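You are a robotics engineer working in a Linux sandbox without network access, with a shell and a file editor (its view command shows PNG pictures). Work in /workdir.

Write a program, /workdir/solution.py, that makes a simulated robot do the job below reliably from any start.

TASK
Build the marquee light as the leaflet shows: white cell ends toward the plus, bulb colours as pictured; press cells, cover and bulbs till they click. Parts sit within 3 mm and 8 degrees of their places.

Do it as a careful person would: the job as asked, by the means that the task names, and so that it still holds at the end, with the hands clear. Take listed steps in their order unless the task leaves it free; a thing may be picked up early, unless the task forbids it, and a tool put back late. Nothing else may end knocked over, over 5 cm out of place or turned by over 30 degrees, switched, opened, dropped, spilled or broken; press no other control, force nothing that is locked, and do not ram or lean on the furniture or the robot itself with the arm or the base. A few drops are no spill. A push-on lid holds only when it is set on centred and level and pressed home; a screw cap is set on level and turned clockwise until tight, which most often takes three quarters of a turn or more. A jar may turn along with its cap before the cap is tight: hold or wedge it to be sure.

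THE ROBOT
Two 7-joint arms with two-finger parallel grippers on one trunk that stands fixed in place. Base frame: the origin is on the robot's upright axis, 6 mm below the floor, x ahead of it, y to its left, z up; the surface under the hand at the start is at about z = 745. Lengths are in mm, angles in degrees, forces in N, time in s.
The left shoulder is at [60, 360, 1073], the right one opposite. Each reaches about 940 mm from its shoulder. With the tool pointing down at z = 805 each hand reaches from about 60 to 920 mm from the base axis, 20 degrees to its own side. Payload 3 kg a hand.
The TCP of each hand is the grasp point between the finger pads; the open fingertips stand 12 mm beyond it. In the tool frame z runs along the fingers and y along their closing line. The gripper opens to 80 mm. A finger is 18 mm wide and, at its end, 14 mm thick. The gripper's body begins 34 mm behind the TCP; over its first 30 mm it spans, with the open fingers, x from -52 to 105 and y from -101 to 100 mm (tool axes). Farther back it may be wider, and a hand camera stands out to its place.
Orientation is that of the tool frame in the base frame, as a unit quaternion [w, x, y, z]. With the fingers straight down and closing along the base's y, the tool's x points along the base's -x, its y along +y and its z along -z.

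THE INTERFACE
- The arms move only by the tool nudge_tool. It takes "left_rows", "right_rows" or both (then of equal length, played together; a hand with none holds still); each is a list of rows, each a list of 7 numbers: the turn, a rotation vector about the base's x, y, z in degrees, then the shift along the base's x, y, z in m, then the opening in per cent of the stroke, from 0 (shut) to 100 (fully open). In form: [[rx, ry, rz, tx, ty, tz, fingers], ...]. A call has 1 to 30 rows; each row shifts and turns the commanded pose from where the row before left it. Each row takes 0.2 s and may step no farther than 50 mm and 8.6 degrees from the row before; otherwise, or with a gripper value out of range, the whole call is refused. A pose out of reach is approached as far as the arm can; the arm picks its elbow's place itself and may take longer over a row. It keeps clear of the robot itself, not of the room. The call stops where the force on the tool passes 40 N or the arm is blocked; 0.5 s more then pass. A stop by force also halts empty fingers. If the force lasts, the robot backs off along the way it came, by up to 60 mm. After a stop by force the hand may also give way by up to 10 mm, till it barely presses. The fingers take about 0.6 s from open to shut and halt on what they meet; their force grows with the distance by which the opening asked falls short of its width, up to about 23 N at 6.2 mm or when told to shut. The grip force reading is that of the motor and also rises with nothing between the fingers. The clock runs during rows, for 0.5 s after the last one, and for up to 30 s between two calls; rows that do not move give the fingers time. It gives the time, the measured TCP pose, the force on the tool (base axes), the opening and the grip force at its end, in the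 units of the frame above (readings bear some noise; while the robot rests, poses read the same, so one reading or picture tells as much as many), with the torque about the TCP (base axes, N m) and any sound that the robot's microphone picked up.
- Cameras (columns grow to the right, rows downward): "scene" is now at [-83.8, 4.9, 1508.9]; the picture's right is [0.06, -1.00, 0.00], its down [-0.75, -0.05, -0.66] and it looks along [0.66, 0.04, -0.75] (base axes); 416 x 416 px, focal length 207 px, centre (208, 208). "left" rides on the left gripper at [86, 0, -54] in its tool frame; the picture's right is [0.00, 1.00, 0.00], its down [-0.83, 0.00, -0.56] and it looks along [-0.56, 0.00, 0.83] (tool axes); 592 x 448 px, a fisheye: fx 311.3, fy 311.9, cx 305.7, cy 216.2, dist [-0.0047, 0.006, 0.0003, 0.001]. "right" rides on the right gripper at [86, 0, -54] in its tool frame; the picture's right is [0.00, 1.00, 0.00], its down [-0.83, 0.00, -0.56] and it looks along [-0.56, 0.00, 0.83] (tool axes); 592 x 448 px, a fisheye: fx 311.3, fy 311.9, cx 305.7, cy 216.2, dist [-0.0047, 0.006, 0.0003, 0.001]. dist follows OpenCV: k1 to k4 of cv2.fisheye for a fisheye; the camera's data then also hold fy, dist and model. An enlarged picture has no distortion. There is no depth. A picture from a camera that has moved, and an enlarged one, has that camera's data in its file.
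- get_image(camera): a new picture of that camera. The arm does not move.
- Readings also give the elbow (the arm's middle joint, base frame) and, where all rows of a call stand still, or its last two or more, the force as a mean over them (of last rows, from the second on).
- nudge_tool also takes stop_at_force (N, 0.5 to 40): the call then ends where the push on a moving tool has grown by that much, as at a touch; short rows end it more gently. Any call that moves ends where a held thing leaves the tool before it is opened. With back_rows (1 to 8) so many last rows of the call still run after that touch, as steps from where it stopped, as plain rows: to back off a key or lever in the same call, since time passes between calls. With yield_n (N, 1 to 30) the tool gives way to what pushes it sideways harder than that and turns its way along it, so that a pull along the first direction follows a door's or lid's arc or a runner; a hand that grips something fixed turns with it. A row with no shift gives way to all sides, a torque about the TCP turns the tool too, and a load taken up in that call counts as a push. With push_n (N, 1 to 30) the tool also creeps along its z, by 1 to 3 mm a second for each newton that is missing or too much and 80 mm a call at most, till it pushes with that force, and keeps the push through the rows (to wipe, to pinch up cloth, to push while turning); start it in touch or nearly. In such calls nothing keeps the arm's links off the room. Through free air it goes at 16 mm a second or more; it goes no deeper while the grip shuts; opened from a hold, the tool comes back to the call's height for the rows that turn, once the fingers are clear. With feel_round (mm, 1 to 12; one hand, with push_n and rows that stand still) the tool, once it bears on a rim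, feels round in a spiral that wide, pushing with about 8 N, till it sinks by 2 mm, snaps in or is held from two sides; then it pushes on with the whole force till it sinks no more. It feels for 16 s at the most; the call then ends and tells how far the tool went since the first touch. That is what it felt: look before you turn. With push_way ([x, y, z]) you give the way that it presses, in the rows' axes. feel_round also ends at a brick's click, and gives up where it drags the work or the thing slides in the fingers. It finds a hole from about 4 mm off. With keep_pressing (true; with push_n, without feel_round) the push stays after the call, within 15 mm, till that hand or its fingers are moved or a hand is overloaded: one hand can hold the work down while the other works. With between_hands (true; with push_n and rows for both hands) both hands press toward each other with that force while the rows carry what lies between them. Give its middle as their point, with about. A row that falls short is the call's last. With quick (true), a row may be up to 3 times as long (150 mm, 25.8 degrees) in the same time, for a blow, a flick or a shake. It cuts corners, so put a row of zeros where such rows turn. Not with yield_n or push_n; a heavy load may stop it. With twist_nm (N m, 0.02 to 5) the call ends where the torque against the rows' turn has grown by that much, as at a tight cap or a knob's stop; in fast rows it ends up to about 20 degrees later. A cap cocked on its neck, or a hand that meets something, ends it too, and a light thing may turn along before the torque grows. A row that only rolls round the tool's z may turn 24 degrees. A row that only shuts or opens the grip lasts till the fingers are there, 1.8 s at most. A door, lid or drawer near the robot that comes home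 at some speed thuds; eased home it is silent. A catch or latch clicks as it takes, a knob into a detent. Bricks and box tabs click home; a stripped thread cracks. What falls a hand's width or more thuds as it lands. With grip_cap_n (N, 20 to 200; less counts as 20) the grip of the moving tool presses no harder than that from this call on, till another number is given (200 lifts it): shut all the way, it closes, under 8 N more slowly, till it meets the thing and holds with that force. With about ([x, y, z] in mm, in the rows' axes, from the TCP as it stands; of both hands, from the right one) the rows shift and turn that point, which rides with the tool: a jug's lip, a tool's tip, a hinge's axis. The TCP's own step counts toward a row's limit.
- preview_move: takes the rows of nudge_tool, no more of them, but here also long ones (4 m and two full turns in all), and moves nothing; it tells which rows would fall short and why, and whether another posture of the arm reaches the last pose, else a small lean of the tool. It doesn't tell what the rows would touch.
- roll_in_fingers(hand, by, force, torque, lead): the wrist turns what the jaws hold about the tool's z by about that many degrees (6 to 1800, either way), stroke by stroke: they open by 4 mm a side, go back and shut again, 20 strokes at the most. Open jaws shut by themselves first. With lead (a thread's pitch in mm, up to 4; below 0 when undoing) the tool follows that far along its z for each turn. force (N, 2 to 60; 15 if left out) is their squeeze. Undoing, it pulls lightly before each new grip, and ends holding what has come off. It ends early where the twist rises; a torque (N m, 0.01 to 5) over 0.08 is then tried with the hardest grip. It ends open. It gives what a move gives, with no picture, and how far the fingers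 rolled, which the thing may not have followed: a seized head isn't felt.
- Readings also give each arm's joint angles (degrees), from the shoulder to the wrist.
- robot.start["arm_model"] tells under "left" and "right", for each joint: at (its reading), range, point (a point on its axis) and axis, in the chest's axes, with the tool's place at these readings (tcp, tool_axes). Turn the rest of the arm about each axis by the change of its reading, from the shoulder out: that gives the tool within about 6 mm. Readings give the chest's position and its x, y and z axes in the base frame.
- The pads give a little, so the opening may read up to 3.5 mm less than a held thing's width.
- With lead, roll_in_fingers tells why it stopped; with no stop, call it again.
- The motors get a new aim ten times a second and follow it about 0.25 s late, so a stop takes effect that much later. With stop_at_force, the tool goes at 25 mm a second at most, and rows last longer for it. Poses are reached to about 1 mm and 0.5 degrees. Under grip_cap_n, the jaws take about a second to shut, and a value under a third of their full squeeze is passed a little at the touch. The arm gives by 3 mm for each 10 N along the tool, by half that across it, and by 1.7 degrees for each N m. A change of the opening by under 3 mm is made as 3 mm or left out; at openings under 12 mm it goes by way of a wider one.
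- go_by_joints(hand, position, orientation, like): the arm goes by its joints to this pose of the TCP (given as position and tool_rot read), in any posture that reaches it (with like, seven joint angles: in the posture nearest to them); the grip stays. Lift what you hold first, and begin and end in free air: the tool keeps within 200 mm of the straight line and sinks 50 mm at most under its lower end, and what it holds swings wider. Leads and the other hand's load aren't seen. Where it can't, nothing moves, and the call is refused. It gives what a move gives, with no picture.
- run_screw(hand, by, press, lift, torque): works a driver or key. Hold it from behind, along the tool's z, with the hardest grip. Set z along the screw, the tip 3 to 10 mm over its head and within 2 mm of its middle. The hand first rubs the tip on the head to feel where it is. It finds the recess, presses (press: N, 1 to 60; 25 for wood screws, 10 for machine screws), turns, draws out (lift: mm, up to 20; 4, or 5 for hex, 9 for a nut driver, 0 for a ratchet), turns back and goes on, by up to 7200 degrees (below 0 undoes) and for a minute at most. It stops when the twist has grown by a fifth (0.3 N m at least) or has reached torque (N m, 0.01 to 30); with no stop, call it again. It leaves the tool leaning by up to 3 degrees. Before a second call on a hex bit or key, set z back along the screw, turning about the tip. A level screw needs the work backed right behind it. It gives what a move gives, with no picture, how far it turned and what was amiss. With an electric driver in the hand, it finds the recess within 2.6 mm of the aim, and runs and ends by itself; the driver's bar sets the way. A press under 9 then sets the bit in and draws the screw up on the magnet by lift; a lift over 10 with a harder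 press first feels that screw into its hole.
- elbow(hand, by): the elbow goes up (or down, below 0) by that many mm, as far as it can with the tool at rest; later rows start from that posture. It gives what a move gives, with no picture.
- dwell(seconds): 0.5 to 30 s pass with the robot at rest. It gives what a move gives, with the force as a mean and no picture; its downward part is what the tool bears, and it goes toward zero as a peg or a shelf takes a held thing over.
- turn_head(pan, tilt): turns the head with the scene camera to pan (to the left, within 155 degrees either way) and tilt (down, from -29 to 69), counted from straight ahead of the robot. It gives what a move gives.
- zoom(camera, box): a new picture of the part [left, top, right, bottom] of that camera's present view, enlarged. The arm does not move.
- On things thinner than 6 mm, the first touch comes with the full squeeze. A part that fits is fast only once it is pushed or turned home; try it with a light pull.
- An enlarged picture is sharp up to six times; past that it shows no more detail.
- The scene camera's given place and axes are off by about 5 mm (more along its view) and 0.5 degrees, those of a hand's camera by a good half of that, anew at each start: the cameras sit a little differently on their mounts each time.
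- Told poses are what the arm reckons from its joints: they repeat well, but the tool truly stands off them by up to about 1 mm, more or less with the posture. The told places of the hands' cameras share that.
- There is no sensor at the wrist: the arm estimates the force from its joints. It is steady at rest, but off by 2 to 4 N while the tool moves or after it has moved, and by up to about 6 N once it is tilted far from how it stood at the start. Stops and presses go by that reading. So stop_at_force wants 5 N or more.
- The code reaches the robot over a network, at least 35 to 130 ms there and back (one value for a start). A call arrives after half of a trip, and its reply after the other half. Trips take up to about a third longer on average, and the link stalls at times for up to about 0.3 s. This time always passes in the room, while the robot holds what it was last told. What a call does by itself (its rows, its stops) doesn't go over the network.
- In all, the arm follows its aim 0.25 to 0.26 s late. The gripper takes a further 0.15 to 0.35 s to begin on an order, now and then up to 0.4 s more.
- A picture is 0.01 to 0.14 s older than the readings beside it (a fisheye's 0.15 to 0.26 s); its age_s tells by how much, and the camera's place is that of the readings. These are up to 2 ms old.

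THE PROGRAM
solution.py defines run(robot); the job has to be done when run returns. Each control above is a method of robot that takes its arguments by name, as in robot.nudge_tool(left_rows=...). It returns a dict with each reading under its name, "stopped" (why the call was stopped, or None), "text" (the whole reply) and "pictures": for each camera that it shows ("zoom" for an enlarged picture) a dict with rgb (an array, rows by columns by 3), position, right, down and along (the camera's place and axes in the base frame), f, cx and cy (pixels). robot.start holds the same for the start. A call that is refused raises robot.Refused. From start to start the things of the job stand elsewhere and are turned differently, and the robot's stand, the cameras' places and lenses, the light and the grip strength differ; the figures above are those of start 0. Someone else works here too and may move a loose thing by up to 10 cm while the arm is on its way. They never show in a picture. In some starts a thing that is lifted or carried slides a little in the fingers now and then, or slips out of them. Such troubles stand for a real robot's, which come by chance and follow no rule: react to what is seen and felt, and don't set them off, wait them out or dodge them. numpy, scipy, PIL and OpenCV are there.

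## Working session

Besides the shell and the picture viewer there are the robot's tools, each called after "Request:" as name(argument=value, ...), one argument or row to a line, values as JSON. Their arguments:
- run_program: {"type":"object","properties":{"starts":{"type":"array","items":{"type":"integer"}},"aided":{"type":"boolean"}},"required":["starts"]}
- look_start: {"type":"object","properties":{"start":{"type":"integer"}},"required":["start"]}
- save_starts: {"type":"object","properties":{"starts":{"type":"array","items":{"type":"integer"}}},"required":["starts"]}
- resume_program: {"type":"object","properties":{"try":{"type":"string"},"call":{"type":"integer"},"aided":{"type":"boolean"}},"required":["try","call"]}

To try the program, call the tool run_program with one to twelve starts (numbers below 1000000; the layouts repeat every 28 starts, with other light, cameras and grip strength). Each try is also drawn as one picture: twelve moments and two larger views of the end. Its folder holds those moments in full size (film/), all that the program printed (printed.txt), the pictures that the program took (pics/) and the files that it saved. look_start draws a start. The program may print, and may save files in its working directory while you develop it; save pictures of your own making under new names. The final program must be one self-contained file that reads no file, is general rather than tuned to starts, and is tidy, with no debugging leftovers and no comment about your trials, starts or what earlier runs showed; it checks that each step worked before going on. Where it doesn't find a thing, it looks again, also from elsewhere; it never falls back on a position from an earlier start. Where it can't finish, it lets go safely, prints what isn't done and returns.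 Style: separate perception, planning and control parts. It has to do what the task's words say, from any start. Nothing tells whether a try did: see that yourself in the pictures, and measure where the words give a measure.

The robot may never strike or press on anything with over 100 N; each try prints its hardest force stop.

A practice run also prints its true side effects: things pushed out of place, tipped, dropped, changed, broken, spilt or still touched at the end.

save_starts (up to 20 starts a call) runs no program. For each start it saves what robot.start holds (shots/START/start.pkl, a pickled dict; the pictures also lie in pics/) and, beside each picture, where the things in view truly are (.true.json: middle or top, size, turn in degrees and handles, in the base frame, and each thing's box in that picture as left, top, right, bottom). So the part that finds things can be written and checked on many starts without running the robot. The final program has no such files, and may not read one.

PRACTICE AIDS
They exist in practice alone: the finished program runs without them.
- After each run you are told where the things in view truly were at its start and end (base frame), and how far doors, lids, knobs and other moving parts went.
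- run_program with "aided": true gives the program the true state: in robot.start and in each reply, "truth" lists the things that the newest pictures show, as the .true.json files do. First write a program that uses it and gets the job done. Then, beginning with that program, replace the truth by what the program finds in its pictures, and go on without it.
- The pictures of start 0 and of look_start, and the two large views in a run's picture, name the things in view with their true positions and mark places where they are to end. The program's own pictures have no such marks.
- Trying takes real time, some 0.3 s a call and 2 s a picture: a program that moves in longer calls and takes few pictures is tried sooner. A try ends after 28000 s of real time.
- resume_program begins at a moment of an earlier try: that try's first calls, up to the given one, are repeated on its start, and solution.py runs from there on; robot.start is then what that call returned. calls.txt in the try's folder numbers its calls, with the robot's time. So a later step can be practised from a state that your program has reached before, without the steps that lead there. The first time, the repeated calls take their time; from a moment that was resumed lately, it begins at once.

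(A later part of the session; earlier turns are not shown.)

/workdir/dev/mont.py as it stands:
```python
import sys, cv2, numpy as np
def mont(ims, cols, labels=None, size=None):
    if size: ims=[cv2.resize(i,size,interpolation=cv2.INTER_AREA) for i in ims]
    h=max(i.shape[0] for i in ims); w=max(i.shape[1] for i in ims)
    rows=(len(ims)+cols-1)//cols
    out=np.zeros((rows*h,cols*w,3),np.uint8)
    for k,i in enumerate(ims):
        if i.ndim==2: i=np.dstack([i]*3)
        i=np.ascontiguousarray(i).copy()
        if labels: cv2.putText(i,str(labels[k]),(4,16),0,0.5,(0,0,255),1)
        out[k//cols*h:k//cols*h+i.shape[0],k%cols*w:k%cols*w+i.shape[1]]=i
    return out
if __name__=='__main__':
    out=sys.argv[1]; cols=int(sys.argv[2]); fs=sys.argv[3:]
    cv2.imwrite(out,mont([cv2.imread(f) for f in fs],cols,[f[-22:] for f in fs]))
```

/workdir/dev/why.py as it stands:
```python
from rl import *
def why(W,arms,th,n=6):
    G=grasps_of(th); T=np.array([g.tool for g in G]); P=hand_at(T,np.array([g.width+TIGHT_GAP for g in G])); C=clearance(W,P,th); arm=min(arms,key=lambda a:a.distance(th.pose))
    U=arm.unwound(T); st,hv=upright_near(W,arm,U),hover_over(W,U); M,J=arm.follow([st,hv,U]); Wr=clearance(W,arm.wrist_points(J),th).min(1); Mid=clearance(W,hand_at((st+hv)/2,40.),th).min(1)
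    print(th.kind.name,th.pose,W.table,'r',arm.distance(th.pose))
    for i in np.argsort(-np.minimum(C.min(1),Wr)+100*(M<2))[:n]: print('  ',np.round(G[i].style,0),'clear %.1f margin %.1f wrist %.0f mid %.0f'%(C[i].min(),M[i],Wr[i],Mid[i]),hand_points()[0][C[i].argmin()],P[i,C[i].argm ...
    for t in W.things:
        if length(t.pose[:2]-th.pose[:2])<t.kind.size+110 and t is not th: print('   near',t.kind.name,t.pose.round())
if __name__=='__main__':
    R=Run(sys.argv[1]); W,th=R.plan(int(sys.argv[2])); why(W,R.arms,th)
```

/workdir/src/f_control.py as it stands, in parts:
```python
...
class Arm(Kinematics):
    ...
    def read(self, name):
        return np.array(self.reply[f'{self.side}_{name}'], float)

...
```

View /tmp/m.png

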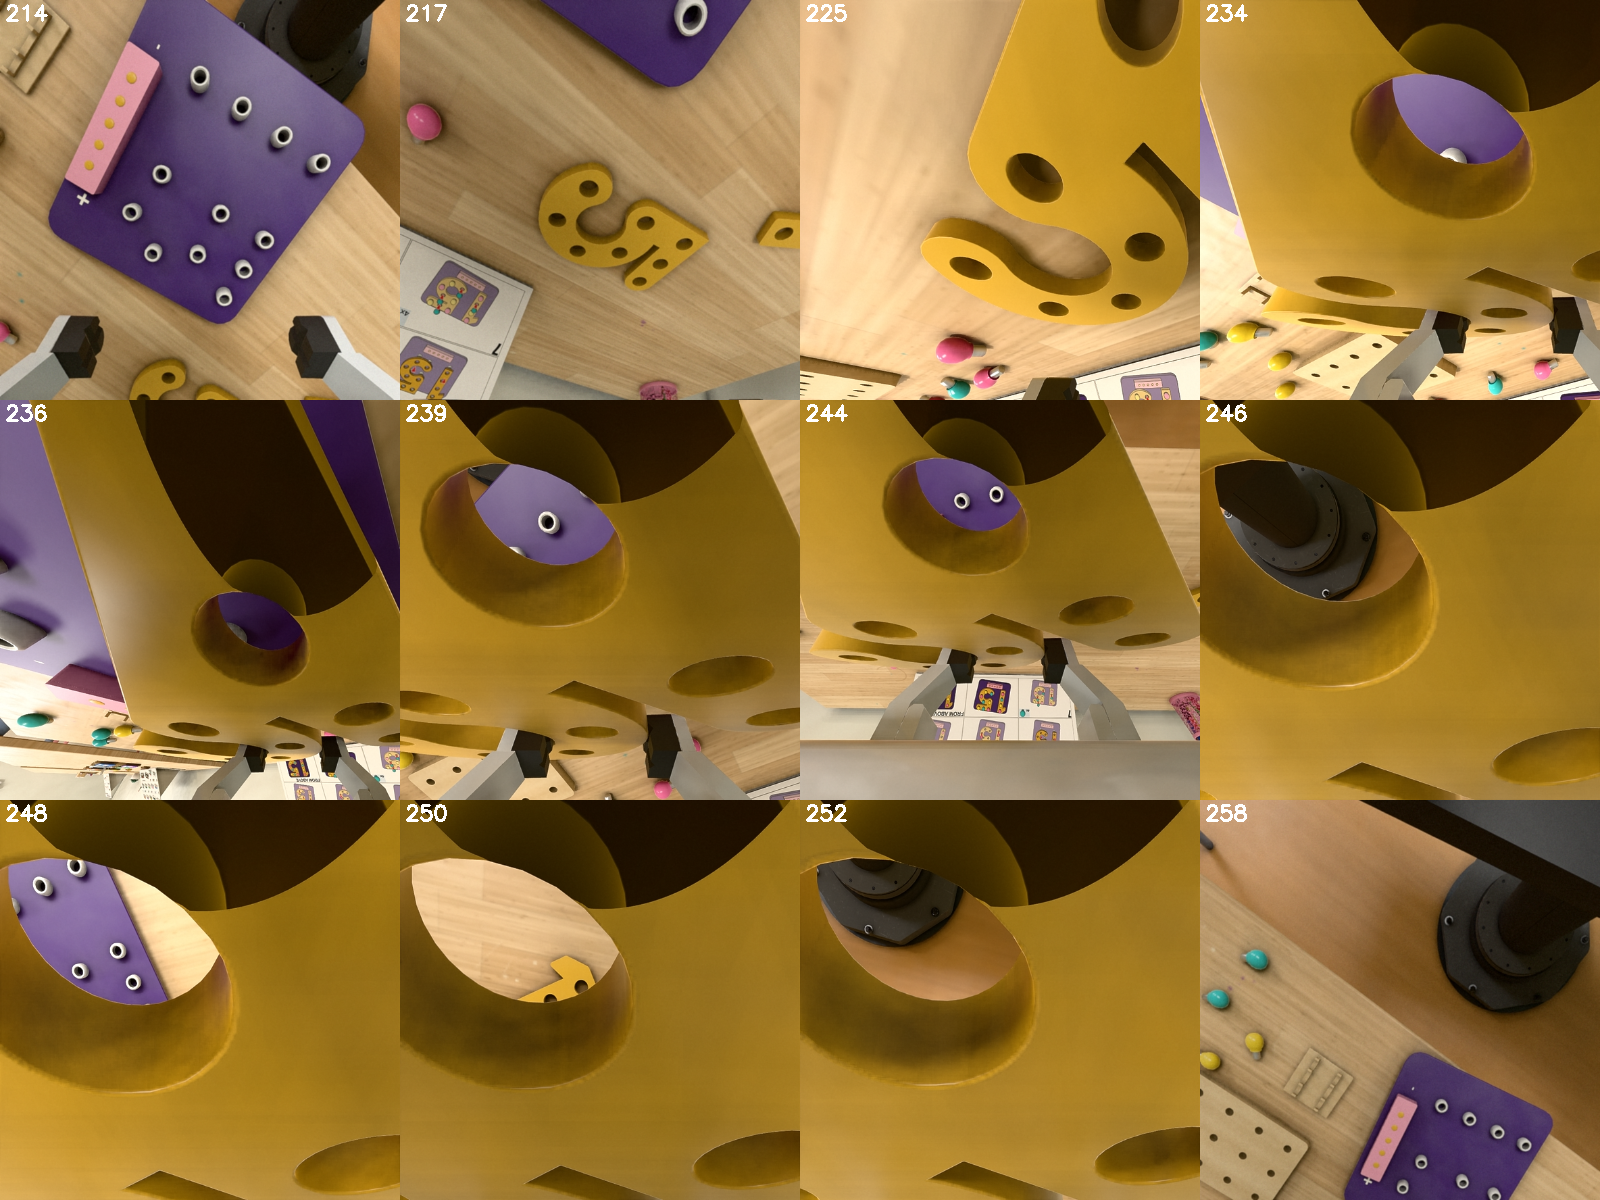

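```bash
cd /workdir && cat dev/dbg.py; cat dev/ed.py; cat dev/t37.py; grep -h "numeral" runs/0{25,29,30}_*/log.txt | head -20
```

```text
# ---------------- development wrapper
import sys, pickle, time, traceback
_run = run
def run(robot):
    out = sys.stdout; sys.stdout = open('log.txt', 'w', buffering=1); np.set_printoptions(precision=1, suppress=True, linewidth=200, floatmode='fixed')
    G = globals(); D = dict(views=[], plans=[], start={k: v for k, v in robot.start.items() if k != 'pictures'}); now = [0]; truth = {}; J = []
    def f(x): return '[' + ' '.join('%.1f' % v for v in np.ravel(x)) + ']'
    def hook(owner, name, after=None, before=None):
        old = G[name] if owner is None else getattr(owner, name)
        def new(*a, **k):
            if before: before(*a, **k)
            r = old(*a, **k)
            if after: after(r, *a, **k)
            return r
        G.__setitem__(name, new) if owner is None else setattr(owner, name, new)
    def view(r, self, picture, tcp, tool, width, mount, gains):
        self.n = len(D['views']); D['views'].append(dict(pic={**picture, 'rgb': cv2.imencode('.jpg', picture['rgb'], [1, 98, cv2.IMWRITE_JPEG_SAMPLING_FACTOR, 0x111111])[1]}, tcp=tcp, tool=tool, width=width, mount=mount, gains=gains, by=[s.name for s in traceback.extract_stack() if s.name not in ('new', 'view', 'picture', 'picture_of')][-2:], world=snap(J[0].world) if J[0].world else None))
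    def snap(w): return dict(table=w.table, things=[(t.kind.name, t.pose.copy(), t.seat, t.home, list(t.failed)) for t in w.things])
    def note(self, reply):
        now[0] = reply['t']
        if reply.get('heard') or reply['stopped']: print('    !', reply['t'], reply.get('heard'), str(reply['stopped']).split(':')[-1][:45], f(reply[self.side + '_position']), f(reply[self.side + '_force']), reply[self.side + '_grip_width'])
    def moved(r, self, *p, pace=None, **k):
        by = traceback.extract_stack()[-3].name
        if by in ('press', 'feel_in'): print('      ', by.replace('feel_in', 'insert' if len(p) < 2 else 'stir'), 'err', f(difference(self.pose, self.aim)[:3]), 'z %.1f' % (self.pose[2] - D.get('z', 0)), 'F', f(self.read('force')), self.read('grip_width'))
    def lined(r, *a): D['z'] = r[2]; print('    tool', f(r))
    def planned(p, w, arms, th, seats):
        D['plans'].append((snap(w), w.things.index(th)))
        print('PLAN', len(D['plans']) - 1, now[0], th.kind.name, f(th.pose), p and f"{p.arm.side} c={p.cost:.1f}{' DARING %d' % w.daring if w.daring else ''} r={p.arm.distance(p.grasp.tool):.0f} {f(p.grasp.style)} -> {f(p.grasp.tool_for(p.goal))} {'table' if p.seat is None else f(p.seat[:2])}")
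    def roomed(r, w, top):
        D['room'] = dict(room=w.room.distances > 0, leaflet=w.leaflet.distances > 0, lean=w.lean, origin=w.room.origin, area=w.area); D.setdefault('first', snap(w)); cv2.imwrite('top.jpg', top.rgb.transpose(1, 0, 2)[::-1, ::-1, ::-1])
        print('SURVEY', now[0], {k.name: len(w.loose(k)) + len(w.seated(k)) for k in PARTS + HOLDERS if len(w.loose(k)) + len(w.seated(k)) != k.count})
    def refined(r, w, kind, pose, view):
        if traceback.extract_stack()[-3].name == 'close_in': print('    hover v%d' % view.n, f(difference(r[0], pose)), '%.2f' % r[1])
    def checked(r, fits):
        fr = sys._getframe(2)
        if fr.f_code.co_name == 'check_seats':
            t = fr.f_locals['thing']; e = abs(difference(r[0], t.pose)); print('    check v%d' % fr.f_locals['view'].n, t.kind.name, '%.2f' % r[1], f(e), bool(r[1] >= .5 and length(e[:2]) <= 2.5 and e[3] <= 4))
    hook(None, 'measure', lambda r, *a: D.__setitem__('support', r[1]))
    def b0(w, *views): w.old = w.board.pose
    hook(Job, '__init__', lambda r, s, *a: J.append(s)); hook(View, '__init__', view); hook(Arm, '_note', None, note); hook(Arm, 'move', moved); hook(Job, 'line_up', lined); hook(None, 'plan_transfer', planned)
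    hook(World, 'map_room', roomed); hook(World, 'refine', refined); hook(None, 'best_fit', checked)
    hook(World, 'follow_board', lambda r, w, *views: print('    board v%d' % views[0].n, f(difference(w.board.pose, w.old)[:4]), '%.2f' % D['support'], 'z%.1f' % w.board.pose[2]), b0)
    hook(None, 'measure_in_hand', lambda r, kind, guess, view: print('    held v%d' % view.n, f((r[0] - guess)[:3] @ view.tool), f(difference(r[0], guess)[3:]), '%.2f' % r[1], 'w', view.width))
    hook(None, 'calibrate', lambda r, *a: print('CAL', np.round(r[0], 2).tolist(), f(r[1])))
    hook(None, 'plan_board_shift', lambda p, w, arms: p[1] and print('SHIFT', p[0].kind.name, p[1].arm.side, f(p[0].pose), f(p[1].goal), '%.1f' % p[1].cost))
    hook(Arm, 'feel_in', lambda r, a, p, *k: print('    probe', f(p[:2]), r is not None)); hook(Job, 'press_home', lambda r, *a: print('    PRESS_HOME', r))
    def limit(*a):
        if len(D['plans']) > 80: raise Unfinished('dev limit')
        if J[0].handled and len(J[0].handled.failed) > 6: raise Unfinished('dev failures')
        D['n'] = D.get('n', 0) + 1
        if D['n'] > 14: raise Unfinished('dev setbacks')
    hook(Job, 'recover', None, limit)
    t0 = time.time(); c0 = time.process_time()
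    try: _run(robot)
    except Exception: traceback.print_exc(file=sys.stdout)
    print('END sim %.0f real %.0f cpu %.0f' % (now[0], time.time() - t0, time.process_time() - c0)); pickle.dump(D, open('data.pkl', 'wb')); sys.stdout = out
import re,glob
def sub(mod,old,new,count=1):
    f=glob.glob(f'/workdir/src/{mod}_*.py')[0]; s=open(f).read()
    assert s.count(old)>=1 and (count==0 or s.count(old)==count),(mod,s.count(old),old[:70]); open(f,'w').write(s.replace(old,new))
def put(mod,text):
    """replace the def/class whose header starts `text`"""
    f=glob.glob(f'/workdir/src/{mod}_*.py')[0]; s=open(f).read(); text=text.strip('\n')
    ind,head=re.match(r'( *)((?:def|class) \w+)',text).groups()
    ms=list(re.finditer(r'^'+ind+head+r'\b.*\n(?:(?:'+ind+r' .*)?\n)*',s,re.M)); assert len(ms)==1,(head,len(ms)); m=ms[0]
    tail=len(m.group())-len(m.group().rstrip('\n')); open(f,'w').write(s[:m.start()]+text+'\n'*tail+s[m.end():])
from why import *
for name in sys.argv[1:]:
  R=Run(name); W0=R.world(); L=[l for l in open(R.dir+'/log.txt') if l.startswith('PLAN')]; T=0
  for n in range(len(R.D['plans'])):
    W,th=R.plan(n); W.lean=LEAFLET_LEAN*unit(W.lean); seats=W.open_seats(dict(STEPS)[th.kind]); t0=time.time()
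    p=plan_transfer(W,R.arms,th,seats); T=max(T,time.time()-t0); m=re.search(r'c=([\d.]+)',L[n]); c=float(m.group(1)) if m else np.inf; c2=p.cost if p else np.inf
    if abs(min(c,999)-min(c2,999))>1.5: print(name,n,th.kind.name,c,'->',round(c2,1),p and np.round(p.grasp.style,1), 'DARING' in L[n])
  print(name,'max t %.1f'%T)
PLAN 5 325.5 numeral five [767.7 292.1 747.7 348.3 0.0 -0.0] left c=0.6 r=745 [30.4 30.4 7.0 -45.0 0.0 5.5 1.0] -> [802.9 119.8 777.9 -51.7 -0.0 0.0] [42.0 -1.0]
    check v46 numeral five 0.90 [0.5 0.2 0.3 0.0 0.0 0.0] True
PLAN 6 369.4 numeral one [635.1 429.9 747.5 196.2 -0.0 -0.0] left c=0.0 r=580 [0.0 4.0 7.0 -90.0 0.0 5.5 1.0] -> [658.6 132.1 777.6 -96.6 -0.0 0.0] [-72.0 21.0]
    check v52 numeral five 0.90 [0.4 0.1 0.4 0.0 0.0 0.0] True
    check v52 numeral one 0.93 [0.5 0.2 0.2 0.1 0.0 0.0] True
PLAN 3 305.1 numeral five [773.8 257.6 746.6 86.5 0.0 0.0] left c=0.0 r=689 [30.4 30.4 7.0 135.0 0.0 5.5 1.0] -> [682.1 140.3 776.3 -144.9 0.0 -0.0] [42.0 -1.0]
    check v42 numeral five 0.89 [0.6 0.1 0.7 0.0 0.0 0.0] True
PLAN 4 355.1 numeral one [857.6 411.9 746.2 68.1 0.0 -0.0] left c=1.1 r=797 [0.0 4.0 7.0 -90.0 -12.0 5.5 1.0] -> [662.5 -3.0 777.6 -9.8 -12.0 0.0] [-72.0 21.0]
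    check v46 numeral five 0.89 [0.6 0.1 0.7 0.0 0.0 0.0] True
PLAN 5 387.0 numeral one [770.1 320.9 746.7 63.7 -0.0 -0.0] left c=0.0 r=708 [0.0 4.0 7.0 -90.0 0.0 5.5 1.0] -> [661.6 -3.1 776.1 -9.8 -0.0 0.0] [-72.0 21.0]
    check v52 numeral five 0.89 [0.6 0.0 0.3 0.1 0.0 0.0] True
    check v52 numeral one 0.95 [0.1 0.1 0.4 0.0 0.0 0.0] True
PLAN 6 433.7 numeral five [588.8 407.3 731.4 80.9 0.0 -0.0] left c=0.0 r=510 [30.4 30.4 7.0 135.0 0.0 5.5 1.0] -> [622.7 266.0 760.7 -137.7 0.0 -0.0] [42.0 -1.0]
    check v49 numeral five 0.89 [0.1 0.5 0.9 0.0 0.0 0.0] True
PLAN 7 487.5 numeral one [641.9 547.0 731.4 269.4 0.0 0.0] left c=0.0 r=615 [0.0 4.0 7.0 90.0 0.0 5.5 1.0] -> [620.5 121.1 760.9 177.3 0.0 -0.0] [-72.0 21.0]
    check v55 numeral five 0.89 [0.1 0.4 0.9 0.1 0.0 0.0] True
    check v55 numeral one 0.95 [0.5 0.2 0.7 0.2 0.0 0.0] True
PLAN 3 243.3 numeral five [325.4 687.0 745.8 261.3 0.0 -0.0] left c=0.0 r=412 [30.4 30.4 7.0 135.0 0.0 5.5 1.0] -> [629.9 446.9 775.9 75.3 -0.0 -0.0] [42.0 -1.0]
    check v40 numeral five 0.89 [0.4 0.1 0.7 0.0 0.0 0.0] True
PLAN 4 289.9 numeral one [575.1 862.0 746.1 215.6 0.0 -0.0] left c=0.0 r=719 [0.0 4.0 7.0 90.0 0.0 5.5 1.0] -> [552.6 569.2 775.7 30.3 -0.0 0.0] [-72.0 21.0]
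```

```bash
cd /workdir && grep -n "^class \|^def \|    def " src/c_perception.py | sed -n 1,200p; sed -n '/^class World/,$p' src/c_perception.py
```

```text
10:def chroma(rgb, dark=8.):
16:def paint_share(rgb, paint):
39:class View:
42:    def __init__(self, picture, tcp, tool, width, mount, gains):
56:    def correct(self, mount):
61:    def project(self, points):
65:    def scale(self, points):
69:    def slide(self, point, z):
73:    def frames(self, points):
76:    def sees(self, points):
80:    def colours(self, pixels):
85:    def share(self, points, paint):
88:    def hide(self, points):
92:    def hide_thing(self, kind, pose):
97:    def pad_edges(self):
101:    def _hide_hand(self):
114:class Match:
123:    def misses(self, world):
127:def paint_ends(profiles, paint):
129:    def slope(values):
139:def match_edges(view, paint, points, world, tangents, reach, on_hand=False):
163:def match_thing(edges, pose, views, reach):
170:def solve(misses, values, spread, tolerance):
181:def measure(edges, guess, views, spread, reaches=(5, 2.5, 1, .6)):
188:    def misses(values):
202:def camera_shift(view):
212:def colour_gains(views, board):
220:def calibrate(views, board):
228:    def misses(values):
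259:def board_in_scene(picture):
271:def stencils(kind, yaw):
289:class TopView:
292:    def __init__(self, views, low, high, z):
303:    def cells(self, points):
306:    def shows(self, thing):
310:    def explain(self, thing, margin=4):
318:    def sightings(self, kind):
337:    def tall_things(self):
346:def find_board(views, near):
354:def best_fit(fits):
358:def look_alikes(kind, pose):
363:def measure_in_hand(kind, guess, view):
377:def white_end_shows(pose, view):
389:def stem_evidence(kind, poses, view):
401:class DistanceMap:
404:    def __init__(self, free, origin):
408:    def at(self, points):
413:class World:
416:    def __init__(self, board):
425:    def with_daring(self, daring):
431:    def without_board(self):
436:    def loose(self, kind):
439:    def seated(self, kind):
442:    def missing(self, kind):
445:    def forget(self, thing):
448:    def lying_pose(self, kind, spot, yaw):
451:    def on_board(self, seat):
454:    def move_board(self, pose):
460:    def open_seats(self, seats):
464:    def follow_board(self, *views):
483:    def check_seats(self, view):
496:    def room_at(self, points):
501:    def free_space(self, ignore=None):
510:    def ground_at(self, point, kind):
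521:    def take_in(self, views, low, high, sought=()):
536:    def _find(self, kind, top, sought=()):
546:    def map_room(self, top):
575:    def refine(self, kind, pose, view):
590:    def identify(self, kind, pose, view):
606:    def _confirm(self, kind, sighting, view, found):
620:    def _bulb_poses(self, kind, place, view):
635:    def _merge(self, kind, found, gone):
class World:
    """What is known of the table and the things on it."""

    def __init__(self, board):
        self.board = Thing(BOARD, board)
        self.table = board[2]
        self.things = [self.board]
        self.room = self.leaflet = DistanceMap(np.ones((2, 2)), np.zeros(2))
        self.lean = np.zeros(2)
        self.area = None
        self.daring = 0

    def with_daring(self, daring):
        """The same world, in which the hand may come that much nearer to things."""
        world = copy(self)
        world.daring = daring
        return world

    def without_board(self):
        world = copy(self)
        world.things = [thing for thing in self.things if thing.seat is None and thing is not self.board]
        return world

    def loose(self, kind):
        return [thing for thing in self.things if thing.kind is kind and thing.seat is None]

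    def seated(self, kind):
        return [thing for thing in self.things if thing.kind is kind and thing.seat is not None]

    def missing(self, kind):
        return kind.count > sum(thing.kind is kind for thing in self.things)

    def forget(self, thing):
        self.things = [other for other in self.things if other is not thing]

    def lying_pose(self, kind, spot, yaw):
        return pose_of(*spot, self.table + kind.rest, yaw, LYING_PITCH if kind in BULBS else 0)

    def on_board(self, seat):
        return carried(seat, np.zeros(6), self.board.pose)

    def move_board(self, pose):
        self.board.pose = pose
        for thing in self.things:
            if thing.seat is not None:
                thing.pose = self.on_board(thing.seat)

    def open_seats(self, seats):
        taken = np.array([thing.seat[:3] for thing in self.things if thing.seat is not None]).reshape(-1, 3)
        return [seat for seat in seats if all(length(taken - seat[:3]) > 1)]

    def follow_board(self, *views):
        """Measures the board anew by its outline and open sockets; False if it isn't where it was."""
        for view in views:
            view.range = 2.3 * (view.eye[2] - self.table - SOCKET_TOP)
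            for thing in self.things:
                if thing.home and thing.kind in (COVER, *BULBS):
                    view.hide_thing(thing.kind, thing.pose)
        sockets = [seat[:2] for kind, seats in STEPS if kind in BULBS for seat in self.open_seats(seats)]
        outlines = BOARD.edges[:1] + [numeral_face(t.kind, t.seat) for t in self.seated(ONE) + self.seated(FIVE)]
        pose = pose_of(*self.board.pose[:2], self.table, self.board.pose[YAW])
        pose, _ = measure(outlines, pose, views, (5, 5, .1, 2, 0, 0), (6, 3))
        edges = outlines + (socket_rims(sockets) if sockets else [])
        pose, support = measure(edges, pose, views, (2, 2, .3, 1, 0, 0), (2, 1.5, 1, .6))
        if support < (.4 if len(views) == 1 else .3):       # two pictures never quite agree
            return False
        self.move_board(pose)
        self.table += (pose[2] - self.table) / 4
        return True

    def check_seats(self, view):
        """Parts that don't show in their seats count as loose again, and are looked for on the board."""
        for thing in [t for t in self.things if t.seat is not None and not (t.kind.catch and t.home)]:
            if thing.kind is CELL and self.seated(COVER) or not thing.kind.catch and self.seated(BULBS[0]):
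                continue
            outline = numeral_face(thing.kind) if thing.kind in (ONE, FIVE) else thing.kind.edges[0]
            pose, support = best_fit(measure([outline], pose, [view], (3, 3, .5, 3, 0, 0))
                                     for pose in look_alikes(thing.kind, thing.pose))
            error = np.abs(difference(pose, thing.pose))
            if support < LEAST_SUPPORT or length(error[:2]) > 2.5 or error[YAW] > 4:
                thing.seat, thing.home = None, False
                self.take_in([view], self.board.pose[:2] - 220, self.board.pose[:2] + 220)

    def room_at(self, points):
        """Level distance to the nearest tall thing."""
        leaned = points[..., :2] - self.lean * (points[..., 2:3] - self.table)
        return np.minimum(self.room.at(points), self.leaflet.at(leaned))

    def free_space(self, ignore=None):
        """A map of the distance to the nearest thing of any height."""
        free = np.uint8(np.minimum(self.room.distances, self.leaflet.distances) > 40)
        for thing in self.things:
            for x, y, half_x, half_y, _, corner, _ in thing.kind.blocks if thing is not ignore else []:
                loop = to_world(level(thing.pose), at_height(rectangle(half_x, half_y, corner, (x, y)), 0))
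                cv2.fillConvexPoly(free, np.int32((loop[:, :2] - self.room.origin) / CELL_SIZE), 0)
        return DistanceMap(free, self.room.origin)

    def ground_at(self, point, kind):
        """Height of the flat top on which a thing of this kind would lie at a point."""
        tops = [self.table]
        for thing in self.things:
            if thing.kind in (BOARD, RACK, CRADLE, ONE, FIVE) and thing.kind is not kind:
                _, _, half_x, half_y, top, _, _ = thing.kind.blocks[0]
                outline = rectangle(half_x, half_y) if thing.kind in HOLDERS else thing.kind.outline
                if cv2.pointPolygonTest(np.float32(outline), to_local(thing.pose, point)[:2].tolist(), True) > -4:
                    tops.append(thing.pose[2] + top)
        return max(tops)

    def take_in(self, views, low, high, sought=()):
        """Brings the things within a rectangle of the table up to date with these pictures.

        Those of the `sought` things that should have shown and didn't are dropped.
        """
        top = TopView(views, low, high, self.table + GLOBE_RADIUS)
        for kind in (RACK, *PARTS):
            if len(self.seated(kind)) < kind.count:
                self._find(kind, top, sought)
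            else:
                self._merge(kind, [], self.loose(kind))
            for thing in self.loose(kind) if kind in (FIVE, ONE, COVER, CELL) else []:
                top.explain(thing, 2)
        return top

    def _find(self, kind, top, sought=()):
        found = []
        for pose, view in top.sightings(kind):
            thing = self._confirm(kind, pose, view, found)
            if thing and top.shows(thing):
                found.append(thing)
            if len(found) + len(self.seated(kind)) == kind.count:
                break
        self._merge(kind, found, [thing for thing in sought if thing.kind is kind and top.shows(thing)])

    def map_room(self, top):
        """Notes where tall things and the cradle stand, and the part of the table that the kit lay on.

        The tall thing next to the board is the leaflet, which leans away from it.
        """
        for thing in self.things:
            top.explain(thing, 16)
        tall, middle = top.tall_things(), self.board.pose[:2]
        anything = DistanceMap(~tall, top.low)
        ring = direction(np.arange(360))
        back = -unit(anything.at(middle + 60 * ring) @ ring)
        ahead, aside = np.moveaxis(to_local(pose_of(*middle, 0, heading(back)), top.points), -1, 0)[:2]
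        leaflet = ndimage.binary_propagation(tall & (ahead > 0) & (abs(aside) < 200), mask=tall & (abs(aside) < 340))
        self.room = DistanceMap(leaflet | ~tall, top.low)
        for outward in (aside, -aside):     # it only seems to widen from its lower corners on
            corner = np.where(leaflet, outward - ahead, -np.inf).argmax()
            leaflet &= (outward <= outward.flat[corner]) | (ahead > ahead.flat[corner] + 90)
        self.leaflet, self.lean = DistanceMap(~leaflet, top.low), LEAFLET_LEAN * back
        if self.area is None:
            corners = np.vstack([to_world(t.pose, at_height(t.kind.outline, 0)) for t in self.things])
            self.area = cv2.convexHull(np.float32(corners[:, :2]))
        elsewhere = cv2.fillConvexPoly(np.ones_like(top.unexplained), top.cells(self.area), 0)
        near_kit = DistanceMap(elsewhere, top.low).distances < 60
        top.unexplained = np.uint8(top.seen & near_kit & (anything.distances > 10))
        for thing in self.things:
            if thing.kind is not CRADLE:
                top.explain(thing, 5 if thing.kind is CELL else 12)
        self._find(CRADLE, top)

    def refine(self, kind, pose, view):
        """Measures a loose thing; on the bare table its height and slant are known beforehand."""
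        views = [view]
        if pose[PITCH] > 60:
            return measure(kind.edges, pose, views, (5, 5, 1, 0, 0, 0))
        if kind.size > 50:
            pose, _ = measure(kind.edges[:1], pose, views, (5, 5, .3, 10, 0, 0), (8,))
        flat, support = measure(kind.edges, pose, views, (5, 5, .3, 10, 0, 0))
        raised = pose[2] - kind.rest - self.table > 2
        if raised or kind is CELL:
            free, free_support = measure(kind.edges, flat, views, (5, 5, 4, 10, 6, 0 if kind.rest else 4))
            if raised or free_support > support + .15:
                return free, free_support
        return flat, support

    def identify(self, kind, pose, view):
        """Measures a loose thing, beginning with each way in which it might be turned."""
        if not kind.edges:
            return pose, 1
        poses = self._bulb_poses(kind, pose[:3], view) if kind in BULBS else look_alikes(kind, pose)
        pose, support = best_fit(self.refine(kind, pose, view) for pose in poses)
        if kind in BULBS and pose[PITCH] < 60 and support < .8:
            stem_hidden = self.refine(kind, pose_of(*pose[:3], heading(pose[:3] - view.eye), LYING_PITCH), view)
            if stem_hidden[1] > support + .13:
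                return stem_hidden
        for rack in self.loose(RACK) if kind is RACK else []:       # a part of its holes fits in several ways
            unmoved = self.refine(kind, rack.pose, view)
            if unmoved[1] > support - .1:
                return unmoved
        return pose, support

    def _confirm(self, kind, sighting, view, found):
        """Checks a sighting against the picture's edges; gives the thing, or None."""
        seen = sighting[:3]
        patches = [to_world(pose, kind.middle)[0] for pose in (sighting, *(t.pose for t in found + self.seated(kind)))]
        if any(length(view.slide(patch, patches[0][2]) - patches[0]) < .45 * kind.size for patch in patches[1:]):
            return None
        ground = self.ground_at(seen, kind)
        rises = (0, 10) if ground > self.table and kind not in BULBS else (0,)
        places = [view.slide(seen, ground + rise + kind.rest + kind.top) - kind.top * UP[:3] for rise in rises]
        pose, support = best_fit(self.identify(kind, pose_of(*place, sighting[YAW]), view) for place in places)
        if support < LEAST_SUPPORT or kind is CELL and not white_end_shows(pose, view):
            return None
        return Thing(kind, pose)

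    def _bulb_poses(self, kind, place, view):
        """How a bulb at this place may be turned: standing in the rack, or lying in one of two ways."""
        globe = Turned((kind.paint, arc((0, 0), GLOBE_RADIUS, 0, 180, 19)))
        place = measure([globe], pose_of(*place), [view], (5, 5, .3, 0, 0, 0), (3, 1.5, .6))[0][:3]
        for rack in self.loose(RACK):
            holes = to_world(rack.pose, at_height(RACK_HOLES, RACK.top + GLOBE_OVER_HOLE))
            standing = pose_of(*view.slide(place, holes[0, 2]), pitch=90)
            if length(holes - standing[:3]).min() < 5:
                return [standing]
        lying = np.array([pose_of(*place, yaw, LYING_PITCH) for yaw in range(0, 360, 5)])
        evidence = ndimage.gaussian_filter1d(stem_evidence(kind, lying, view), 1, mode='wrap')
        peaks = np.flatnonzero(evidence == ndimage.maximum_filter1d(evidence, 15, mode='wrap'))
        peaks = peaks[np.argsort(evidence[peaks])[-2:]]
        return lying[peaks[evidence[peaks] > evidence.max() - .25]]

    def _merge(self, kind, found, gone):
        """Known things take their new poses; those that weren't found stay unless they are `gone`."""
        known, current = self.loose(kind), []
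        for thing in found:
            same = [t for t in known if t not in current and length(t.pose[:2] - thing.pose[:2]) < 15]
            if same:
                same[0].pose = thing.pose
            current.append(same[0] if same else thing)
        current += [t for t in known if t not in current and t not in gone]
        self.things = [t for t in self.things if t not in known] + current[:1 if kind.count == 1 else None]
```

```bash
cd /workdir && python - <<'E'
import glob,re,collections
R=collections.defaultdict(list)
for f in sorted(glob.glob('runs/0*_start*/log.txt')):
    if int(f[5:8])<15: continue
    L=open(f).read().split('\n')
    for i,l in enumerate(L):
        m=re.match(r'PLAN \d+ [\d.]+ (numeral \w+|cover) .* r=\d+ \[(.*?)\] -> \[.*?\] \[',l)
        if m:
            b=h=None;pr=0
            for k in L[i+1:]:
                if k.startswith('PLAN'): break
                if b is None and k.strip().startswith('board'): b=k.split()[-2]
                if k.strip().startswith('held'): h=k.split()[-3]
                pr+=k.strip().startswith('probe')
            if b: R[m.group(1),m.group(2)].append((f[5:8]+'_'+f.split('start')[1].split('/')[0],b,h,pr))
for k in sorted(R):
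    v=R[k]; print(k,len(v),'board min',min(x[1] for x in v),'held min',min(x[2] or '-' for x in v),'probes max',max(x[3] for x in v), v[0][0] if len(v)<3 else '')
E
cat dev/why.py | head -40; cat dev/rl.py
```

```text
('cover', '0.0 0.0 10.0 0.0 -24.0 5.5 1.0') 2 board min 0.94 held min - probes max 1 022_53
('cover', '0.0 0.0 10.0 0.0 0.0 5.5 1.0') 18 board min 0.57 held min - probes max 8 
('cover', '0.0 0.0 10.0 0.0 22.0 5.5 1.0') 4 board min 0.94 held min - probes max 1 
('cover', '0.0 0.0 10.0 180.0 -12.0 5.5 1.0') 13 board min 0.80 held min - probes max 1 
('cover', '0.0 0.0 10.0 180.0 0.0 5.5 1.0') 46 board min 0.38 held min - probes max 13 
('numeral five', '30.4 30.4 7.0 -45.0 -24.0 5.5 1.0') 2 board min 0.91 held min 0.55 probes max 3 022_53
('numeral five', '30.4 30.4 7.0 -45.0 0.0 5.5 1.0') 21 board min 0.60 held min - probes max 18 
('numeral five', '30.4 30.4 7.0 135.0 0.0 5.5 1.0') 62 board min 0.67 held min - probes max 18 
('numeral five', '41.5 11.1 7.0 -75.0 0.0 5.5 1.0') 2 board min 0.42 held min 0.86 probes max 18 017_31
('numeral five', '41.5 11.1 7.0 105.0 0.0 5.5 1.0') 3 board min 0.97 held min - probes max 1 
('numeral one', '0.0 28.0 7.0 -90.0 0.0 5.5 1.0') 1 board min 0.65 held min 0.69 probes max 3 021_42
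('numeral one', '0.0 4.0 7.0 -90.0 -12.0 5.5 1.0') 5 board min 0.58 held min - probes max 1 
('numeral one', '0.0 4.0 7.0 -90.0 0.0 5.5 1.0') 21 board min 0.48 held min 0.66 probes max 1 
('numeral one', '0.0 4.0 7.0 -90.0 36.0 5.5 1.0') 3 board min 0.59 held min 0.89 probes max 1 
('numeral one', '0.0 4.0 7.0 90.0 0.0 5.5 1.0') 72 board min 0.51 held min - probes max 1 
from rl import *
def why(W,arms,th,n=6):
    G=grasps_of(th); T=np.array([g.tool for g in G]); P=hand_at(T,np.array([g.width+TIGHT_GAP for g in G])); C=clearance(W,P,th); arm=min(arms,key=lambda a:a.distance(th.pose))
    U=arm.unwound(T); st,hv=upright_near(W,arm,U),hover_over(W,U); M,J=arm.follow([st,hv,U]); Wr=clearance(W,arm.wrist_points(J),th).min(1); Mid=clearance(W,hand_at((st+hv)/2,40.),th).min(1)
    print(th.kind.name,th.pose,W.table,'r',arm.distance(th.pose))
    for i in np.argsort(-np.minimum(C.min(1),Wr)+100*(M<2))[:n]: print('  ',np.round(G[i].style,0),'clear %.1f margin %.1f wrist %.0f mid %.0f'%(C[i].min(),M[i],Wr[i],Mid[i]),hand_points()[0][C[i].argmin()],P[i,C[i].argmin()].round())
    for t in W.things:
        if length(t.pose[:2]-th.pose[:2])<t.kind.size+110 and t is not th: print('   near',t.kind.name,t.pose.round())
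if __name__=='__main__':
    R=Run(sys.argv[1]); W,th=R.plan(int(sys.argv[2])); why(W,R.arms,th)
from lib import *
KINDS={k.name:k for k in PARTS+[BOARD,RACK,CRADLE]}
class Run:
    def __init__(s,name):
        s.dir=sorted(glob.glob(f'/workdir/runs/*start{name}') if '_' not in str(name) else glob.glob(f'/workdir/runs/{name}'))[-1]; s.D=pickle.load(open(s.dir+'/data.pkl','rb')); s.G={}; s.arms=[Kinematics(s.D['start'],h) for h in('left','right')]
    def view(s,n):
        d=s.D['views'][n]; v=View({**d['pic'],'rgb':cv2.imdecode(d['pic']['rgb'],1)},d['tcp'],d['tool'],d['width'],d['mount'],d.get('gains',s.G.get(tuple(d['mount']),np.ones(3)))); v.n=n; return v
    def by(s,name): return [i for i,d in enumerate(s.D['views']) if d['by'][-1]==name]
    def world(s,snap=None):
        snap=snap or s.D['first']; T=[Thing(KINDS[n],p.copy(),seat,home,list(fl)) for n,p,seat,home,fl in snap['things']]; W=World(T[0].pose); W.things=T; W.board=T[0]; W.table=snap['table']; D=s.D.get('room')
        if D: W.room=DistanceMap(D['room'],D['origin']); W.area=D['area']; W.leaflet=DistanceMap(D['leaflet'],D['origin']); W.lean=D['lean']
        return W
    def at(s,n): return s.world(s.D['views'][n]['world'])
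    def plan(s,n): W=s.world(s.D['plans'][n][0]); return W,W.things[s.D['plans'][n][1]]
    def show(s,n,after=True,size=480,over=True):
        W=s.at(min(n+after,len(s.D['views'])-1)); return cv2.resize(draw(s.view(n),[(t.kind,t.pose) for t in W.things]*over),(size,size),interpolation=cv2.INTER_AREA)
def out(ims,cols=4,labels=None): cv2.imwrite('/workdir/v/a.png',mont(ims,cols,labels))
```

```bash
cd /workdir && sed -n 163,200p src/c_perception.py; sed -n 250,375p src/c_perception.py; cat dev/lib.py
```

```text
def match_thing(edges, pose, views, reach):
    matches = [match_edges(view, paint, points, to_world(pose, points), tangents @ axes(pose).T, reach)
               for view in views for shape in edges
               for paint, points, tangents in shape.edges(to_local(pose, view.eye))]
    return [match for match in matches if match]


def solve(misses, values, spread, tolerance):
    """Robust least squares; `spread` is how far each value is expected to lie from zero."""
    for _ in range(4):
        error = misses(values)
        slope = np.array([misses(values + .01 * step) - error for step in np.eye(len(values))]) / .01
        weighted = slope / (tolerance ** 2 + error ** 2) / 4 / (1 + (error / tolerance / 3) ** 2)
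        values = values - np.linalg.solve(weighted @ slope.T + np.diag(spread ** -2.),
                                          weighted @ error + values / spread ** 2)
    return values


def measure(edges, guess, views, spread, reaches=(5, 2.5, 1, .6)):
    """The pose that lays the edges onto the pictures, and the share of them that was found there.

    A last unknown takes up how much blur makes all outlines seem too wide or too narrow.
    """
    change, spread = np.zeros(7), np.maximum([*spread, min(.2, .7 / views[0].scale(guess[:3]))], .01)

    def misses(values):
        turn, place = axes(guess + values[:6]), guess[:3] + values[:3]
        return np.hstack([m.misses(m.points @ turn.T + place) for m in matches]) - values[6]

    for reach in reaches:
        matches = match_thing(edges, guess + change[:6], views, reach)
        if not matches:
            return guess, 0.
        change = solve(misses, change, spread, max(reach / 3, .2))
    close = np.abs(misses(change)) < np.maximum(.5, 1.2 / np.hstack([m.scale for m in matches]))
    worth = np.hstack([np.full(len(m.points), min(1, 30 / m.sought)) for m in matches])
    return guess + change[:6], close @ worth / max(sum(min(m.sought, 30) for m in matches), 20)

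USUAL_TABLE = 745.
CELL_SIZE = 1.5
OWN_STAND = 450.        # within this distance of the base axis, the pictures show the robot itself
LEAFLET_LEAN = .5
LEAST_SUPPORT = .5
USUAL_SLIP = np.array([.6, .6, 1.2])      # along the tool's axes
LEAST_SCORE = {BOARD: .4, RACK: .36, CRADLE: .12}


def board_in_scene(picture):
    """Roughly where the head's camera sees the board, or None."""
    a, b = chroma(picture['rgb'])
    _, _, stats, centres = cv2.connectedComponentsWithStats(np.uint8((b > .25) & (b > a) & (a > .1)))
    frame = np.array([picture[name] for name in ('right', 'down', 'along')])
    rays = at_height((centres[1:] - [picture['cx'], picture['cy']]) / picture['f'], 1) @ frame
    places = picture['position'] + rays * (USUAL_TABLE + BOARD_TOP - picture['position'][2]) / rays[:, 2:]
    areas = stats[1:, cv2.CC_STAT_AREA] * (rays[:, 2] < 0) * (length(places[:, :2]) < 1100)
    return places[areas.argmax()] if areas.max(initial=0) > 400 else None


@lru_cache(maxsize=None)
def stencils(kind, yaw):
    """For each paint of a kind, weights that reward it on the thing and punish it around."""
    slack = 3 * (kind in (FIVE, ONE, COVER))      # their sides show in a slanting view
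    half = int(length(kind.outline).max() / CELL_SIZE) + slack + 6
    turn = axes(pose_of(0, 0, 0, yaw))[:2, :2]
    inside = {}
    for paint, outline, holes in kind.patches:
        loops = [np.int32(16 * (half + loop @ turn.T / CELL_SIZE)) for loop in (outline, *holes)]
        cv2.fillPoly(inside.setdefault(paint, np.zeros((2 * half + 1,) * 2, np.uint8)), loops, 1, shift=4)
    area = sum(int(mask.sum()) for mask in inside.values())
    weights = {}
    for paint, mask in inside.items():
        outside = ndimage.distance_transform_edt(mask == 0) - slack
        around = (outside > 0) & (outside < 4.1)
        weights[paint] = np.float32(mask - around * (mask.sum() / around.sum())) / area
    return weights


class TopView:
    """The pictures laid out on a level plane, as if seen from straight above."""

    def __init__(self, views, low, high, z):
        self.views, self.low, self.z = views, np.array(low, float), z
        xs, ys = (np.arange(a, b, CELL_SIZE) for a, b in zip(low, high))
        self.points = points = np.dstack([*np.meshgrid(xs, ys), np.full((len(ys), len(xs)), z)])
        steepness = np.array([view.sees(points) * unit(view.eye - points)[..., 2] for view in views])
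        self.source, self.seen = steepness.argmax(0), steepness.max(0) > 0
        self.rgb = np.zeros(points.shape, np.uint8)
        for index, view in enumerate(views):
            self.rgb[self.source == index] = view.colours(view.project(points))[self.source == index]
        self.unexplained = self.seen.astype(np.uint8)

    def cells(self, points):
        return np.int32(np.round((points[..., :2] - self.low) / CELL_SIZE))

    def shows(self, thing):
        columns, rows = self.cells(to_world(thing.pose, at_height(thing.kind.outline, 0))).T
        return ndimage.map_coordinates(self.seen.view(np.uint8), [rows, columns], order=0).mean() > .8

    def explain(self, thing, margin=4):
        """Takes a thing out of the further search."""
        outlines = [outline for _, outline, _ in thing.kind.patches]
        for outline in [rectangle(*thing.kind.blocks[0, 2:4])] if thing.kind in HOLDERS else outlines:
            loop = [self.cells(to_world(level(thing.pose), at_height(outline, 0)))]
            cv2.fillPoly(self.unexplained, loop, 0)
            cv2.polylines(self.unexplained, loop, True, 0, int(2 * margin / CELL_SIZE))

    def sightings(self, kind):
        """Yields places that look like this kind, best first, as (pose, view)."""
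        shares = {paint: np.float32(paint_share(self.rgb, paint) * self.unexplained) for paint in stencils(kind, 0)}
        if shares[kind.paint].sum() < .4 * (stencils(kind, 0)[kind.paint] > 0).sum() and kind is not CRADLE:
            return
        best, yaws = np.zeros(self.seen.shape, np.float32), np.zeros(self.seen.shape)
        for yaw in range(0, kind.symmetry, 3 if kind.size > 50 else 10):
            score = sum(cv2.filter2D(shares[paint], -1, weights, borderType=cv2.BORDER_CONSTANT)
                        for paint, weights in stencils(kind, yaw).items())
            yaws[score > best] = yaw
            best = np.maximum(best, score)
        for _ in range(kind.count + 3):
            _, score, _, (column, row) = cv2.minMaxLoc(best)
            if score < LEAST_SCORE.get(kind, .42):
                return
            place = self.low + CELL_SIZE * np.array([column, row])
            yield pose_of(*place, self.z, yaws[row, column]), self.views[self.source[row, column]]
            cv2.circle(best, (column, row), int(.7 * kind.size / CELL_SIZE), 0, -1)

    def tall_things(self):
        """Cells that show neither wood, nor floor, nor a known thing: the leaflet, a cup, walls."""
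        foreign = (paint_share(self.rgb, 'grey') > .8) | (paint_share(self.rgb, 'pink') > .5)
        foreign &= (self.rgb[..., 0] > 70) & (self.unexplained > 0) & (length(self.points[..., :2]) > OWN_STAND)
        closed = cv2.morphologyEx(foreign.astype(np.uint8), cv2.MORPH_CLOSE, np.ones((5, 5)))
        cores = cv2.morphologyEx(closed, cv2.MORPH_OPEN, np.ones((11, 11)))
        return ndimage.binary_propagation(cores, mask=cv2.morphologyEx(closed, cv2.MORPH_OPEN, np.ones((3, 3))))


def find_board(views, near):
    """The board's pose, if it shows within some 150 mm of a point on its top; else None."""
    top = TopView(views, near[:2] - 320, near[:2] + 320, near[2])
    for pose, view in top.sightings(BOARD):
        return measure(BOARD.edges[:1], pose - BOARD_TOP * UP, [view], (5, 5, .3, 3, 0, 0), (10, 6, 3))[0]
    return None


def best_fit(fits):
    return max(fits, key=lambda fit: fit[1])


def look_alikes(kind, pose):
    """The pose, and for the numeral one also that with its flag at the other end."""
    return [pose, pose + pose_of(0, 0, 0, 180)] if kind is ONE else [pose]


def measure_in_hand(kind, guess, view):
    """The pose of a held part, which may have slid or swung a little since it was gripped.

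    A bulb's distance from the camera and its tilt toward it hardly show, so they are taken as most likely.
    """
    swing = 0 if kind in BULBS else 4
    pose, support = measure(kind.edges, guess, [view], (1.5, 1.5, 1.5, 3, swing, 3), (5, 4, 2.5, 1.5, 1, .5))
    if kind in BULBS:
        ray = unit(pose[:3] - view.eye)
        along, error = np.array([ray, (pose - guess)[:3]]) @ view.tool / USUAL_SLIP
        pose[:3] -= ray * (along @ error) / (along @ along)
    return pose, support

import sys,pickle,glob,time
sys.path.insert(0,'/workdir/dev')
exec(''.join(open(f).read() for f in sorted(glob.glob('/workdir/src/[a-z]_*.py'))))
from mont import mont
np.set_printoptions(precision=2,suppress=True,linewidth=170)
def quat(q): return Rotation.from_quat([*q[1:],q[0]]).as_matrix()
def load(s):
    return pickle.load(open(sorted(glob.glob(f'/workdir/sv/{s}.pkl'))[-1],'rb'))
def mkview(d,mount=np.zeros(6)):
    p=dict(d['pic'])
    if 'reading' not in d: return View(p,d['pose'][0],d['pose'][1],d['w'],mount)
    p['rgb']=cv2.imdecode(p['rgb'],1); r=d['reading']; h=d['side']
    return View(p,np.array(r[h+'_position']),quat(r[h+'_tool_rot']),r[h+'_grip_width'],mount)
def draw(view,items,mask=False,k=1,crop=None):
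    im=np.ascontiguousarray(view.rgb[...,::-1])
    if mask: im[~view.clear]=im[~view.clear]//2+np.uint8([60,0,0])
    im=cv2.resize(im,None,fx=k,fy=k,interpolation=cv2.INTER_CUBIC); U=[]
    for kind,pose in items:
        P=[p for s in kind.edges for _,p,_ in s.edges(to_local(pose,view.eye))] or [at_height(resample(rectangle(*b[2:4],centre=b[:2]),2)[0],b[4]) for b in kind.blocks]
        uv=(view.project(to_world(pose,np.vstack(P)))+.5)*k-.5; U.append(uv)
        for u in np.clip(uv,-9999,9999): cv2.circle(im,tuple(np.int32(u*16).tolist()),14,(0,255,0),-1,cv2.LINE_AA,4)
    if crop:
        U=np.vstack(U); c=(U.min(0)+U.max(0))/2; s=int(np.ptp(U,axis=0).max()*1.15); im=cv2.resize(cv2.getRectSubPix(im,(s,s),tuple(c.tolist())),(crop,crop),interpolation=cv2.INTER_AREA)
    return im
```

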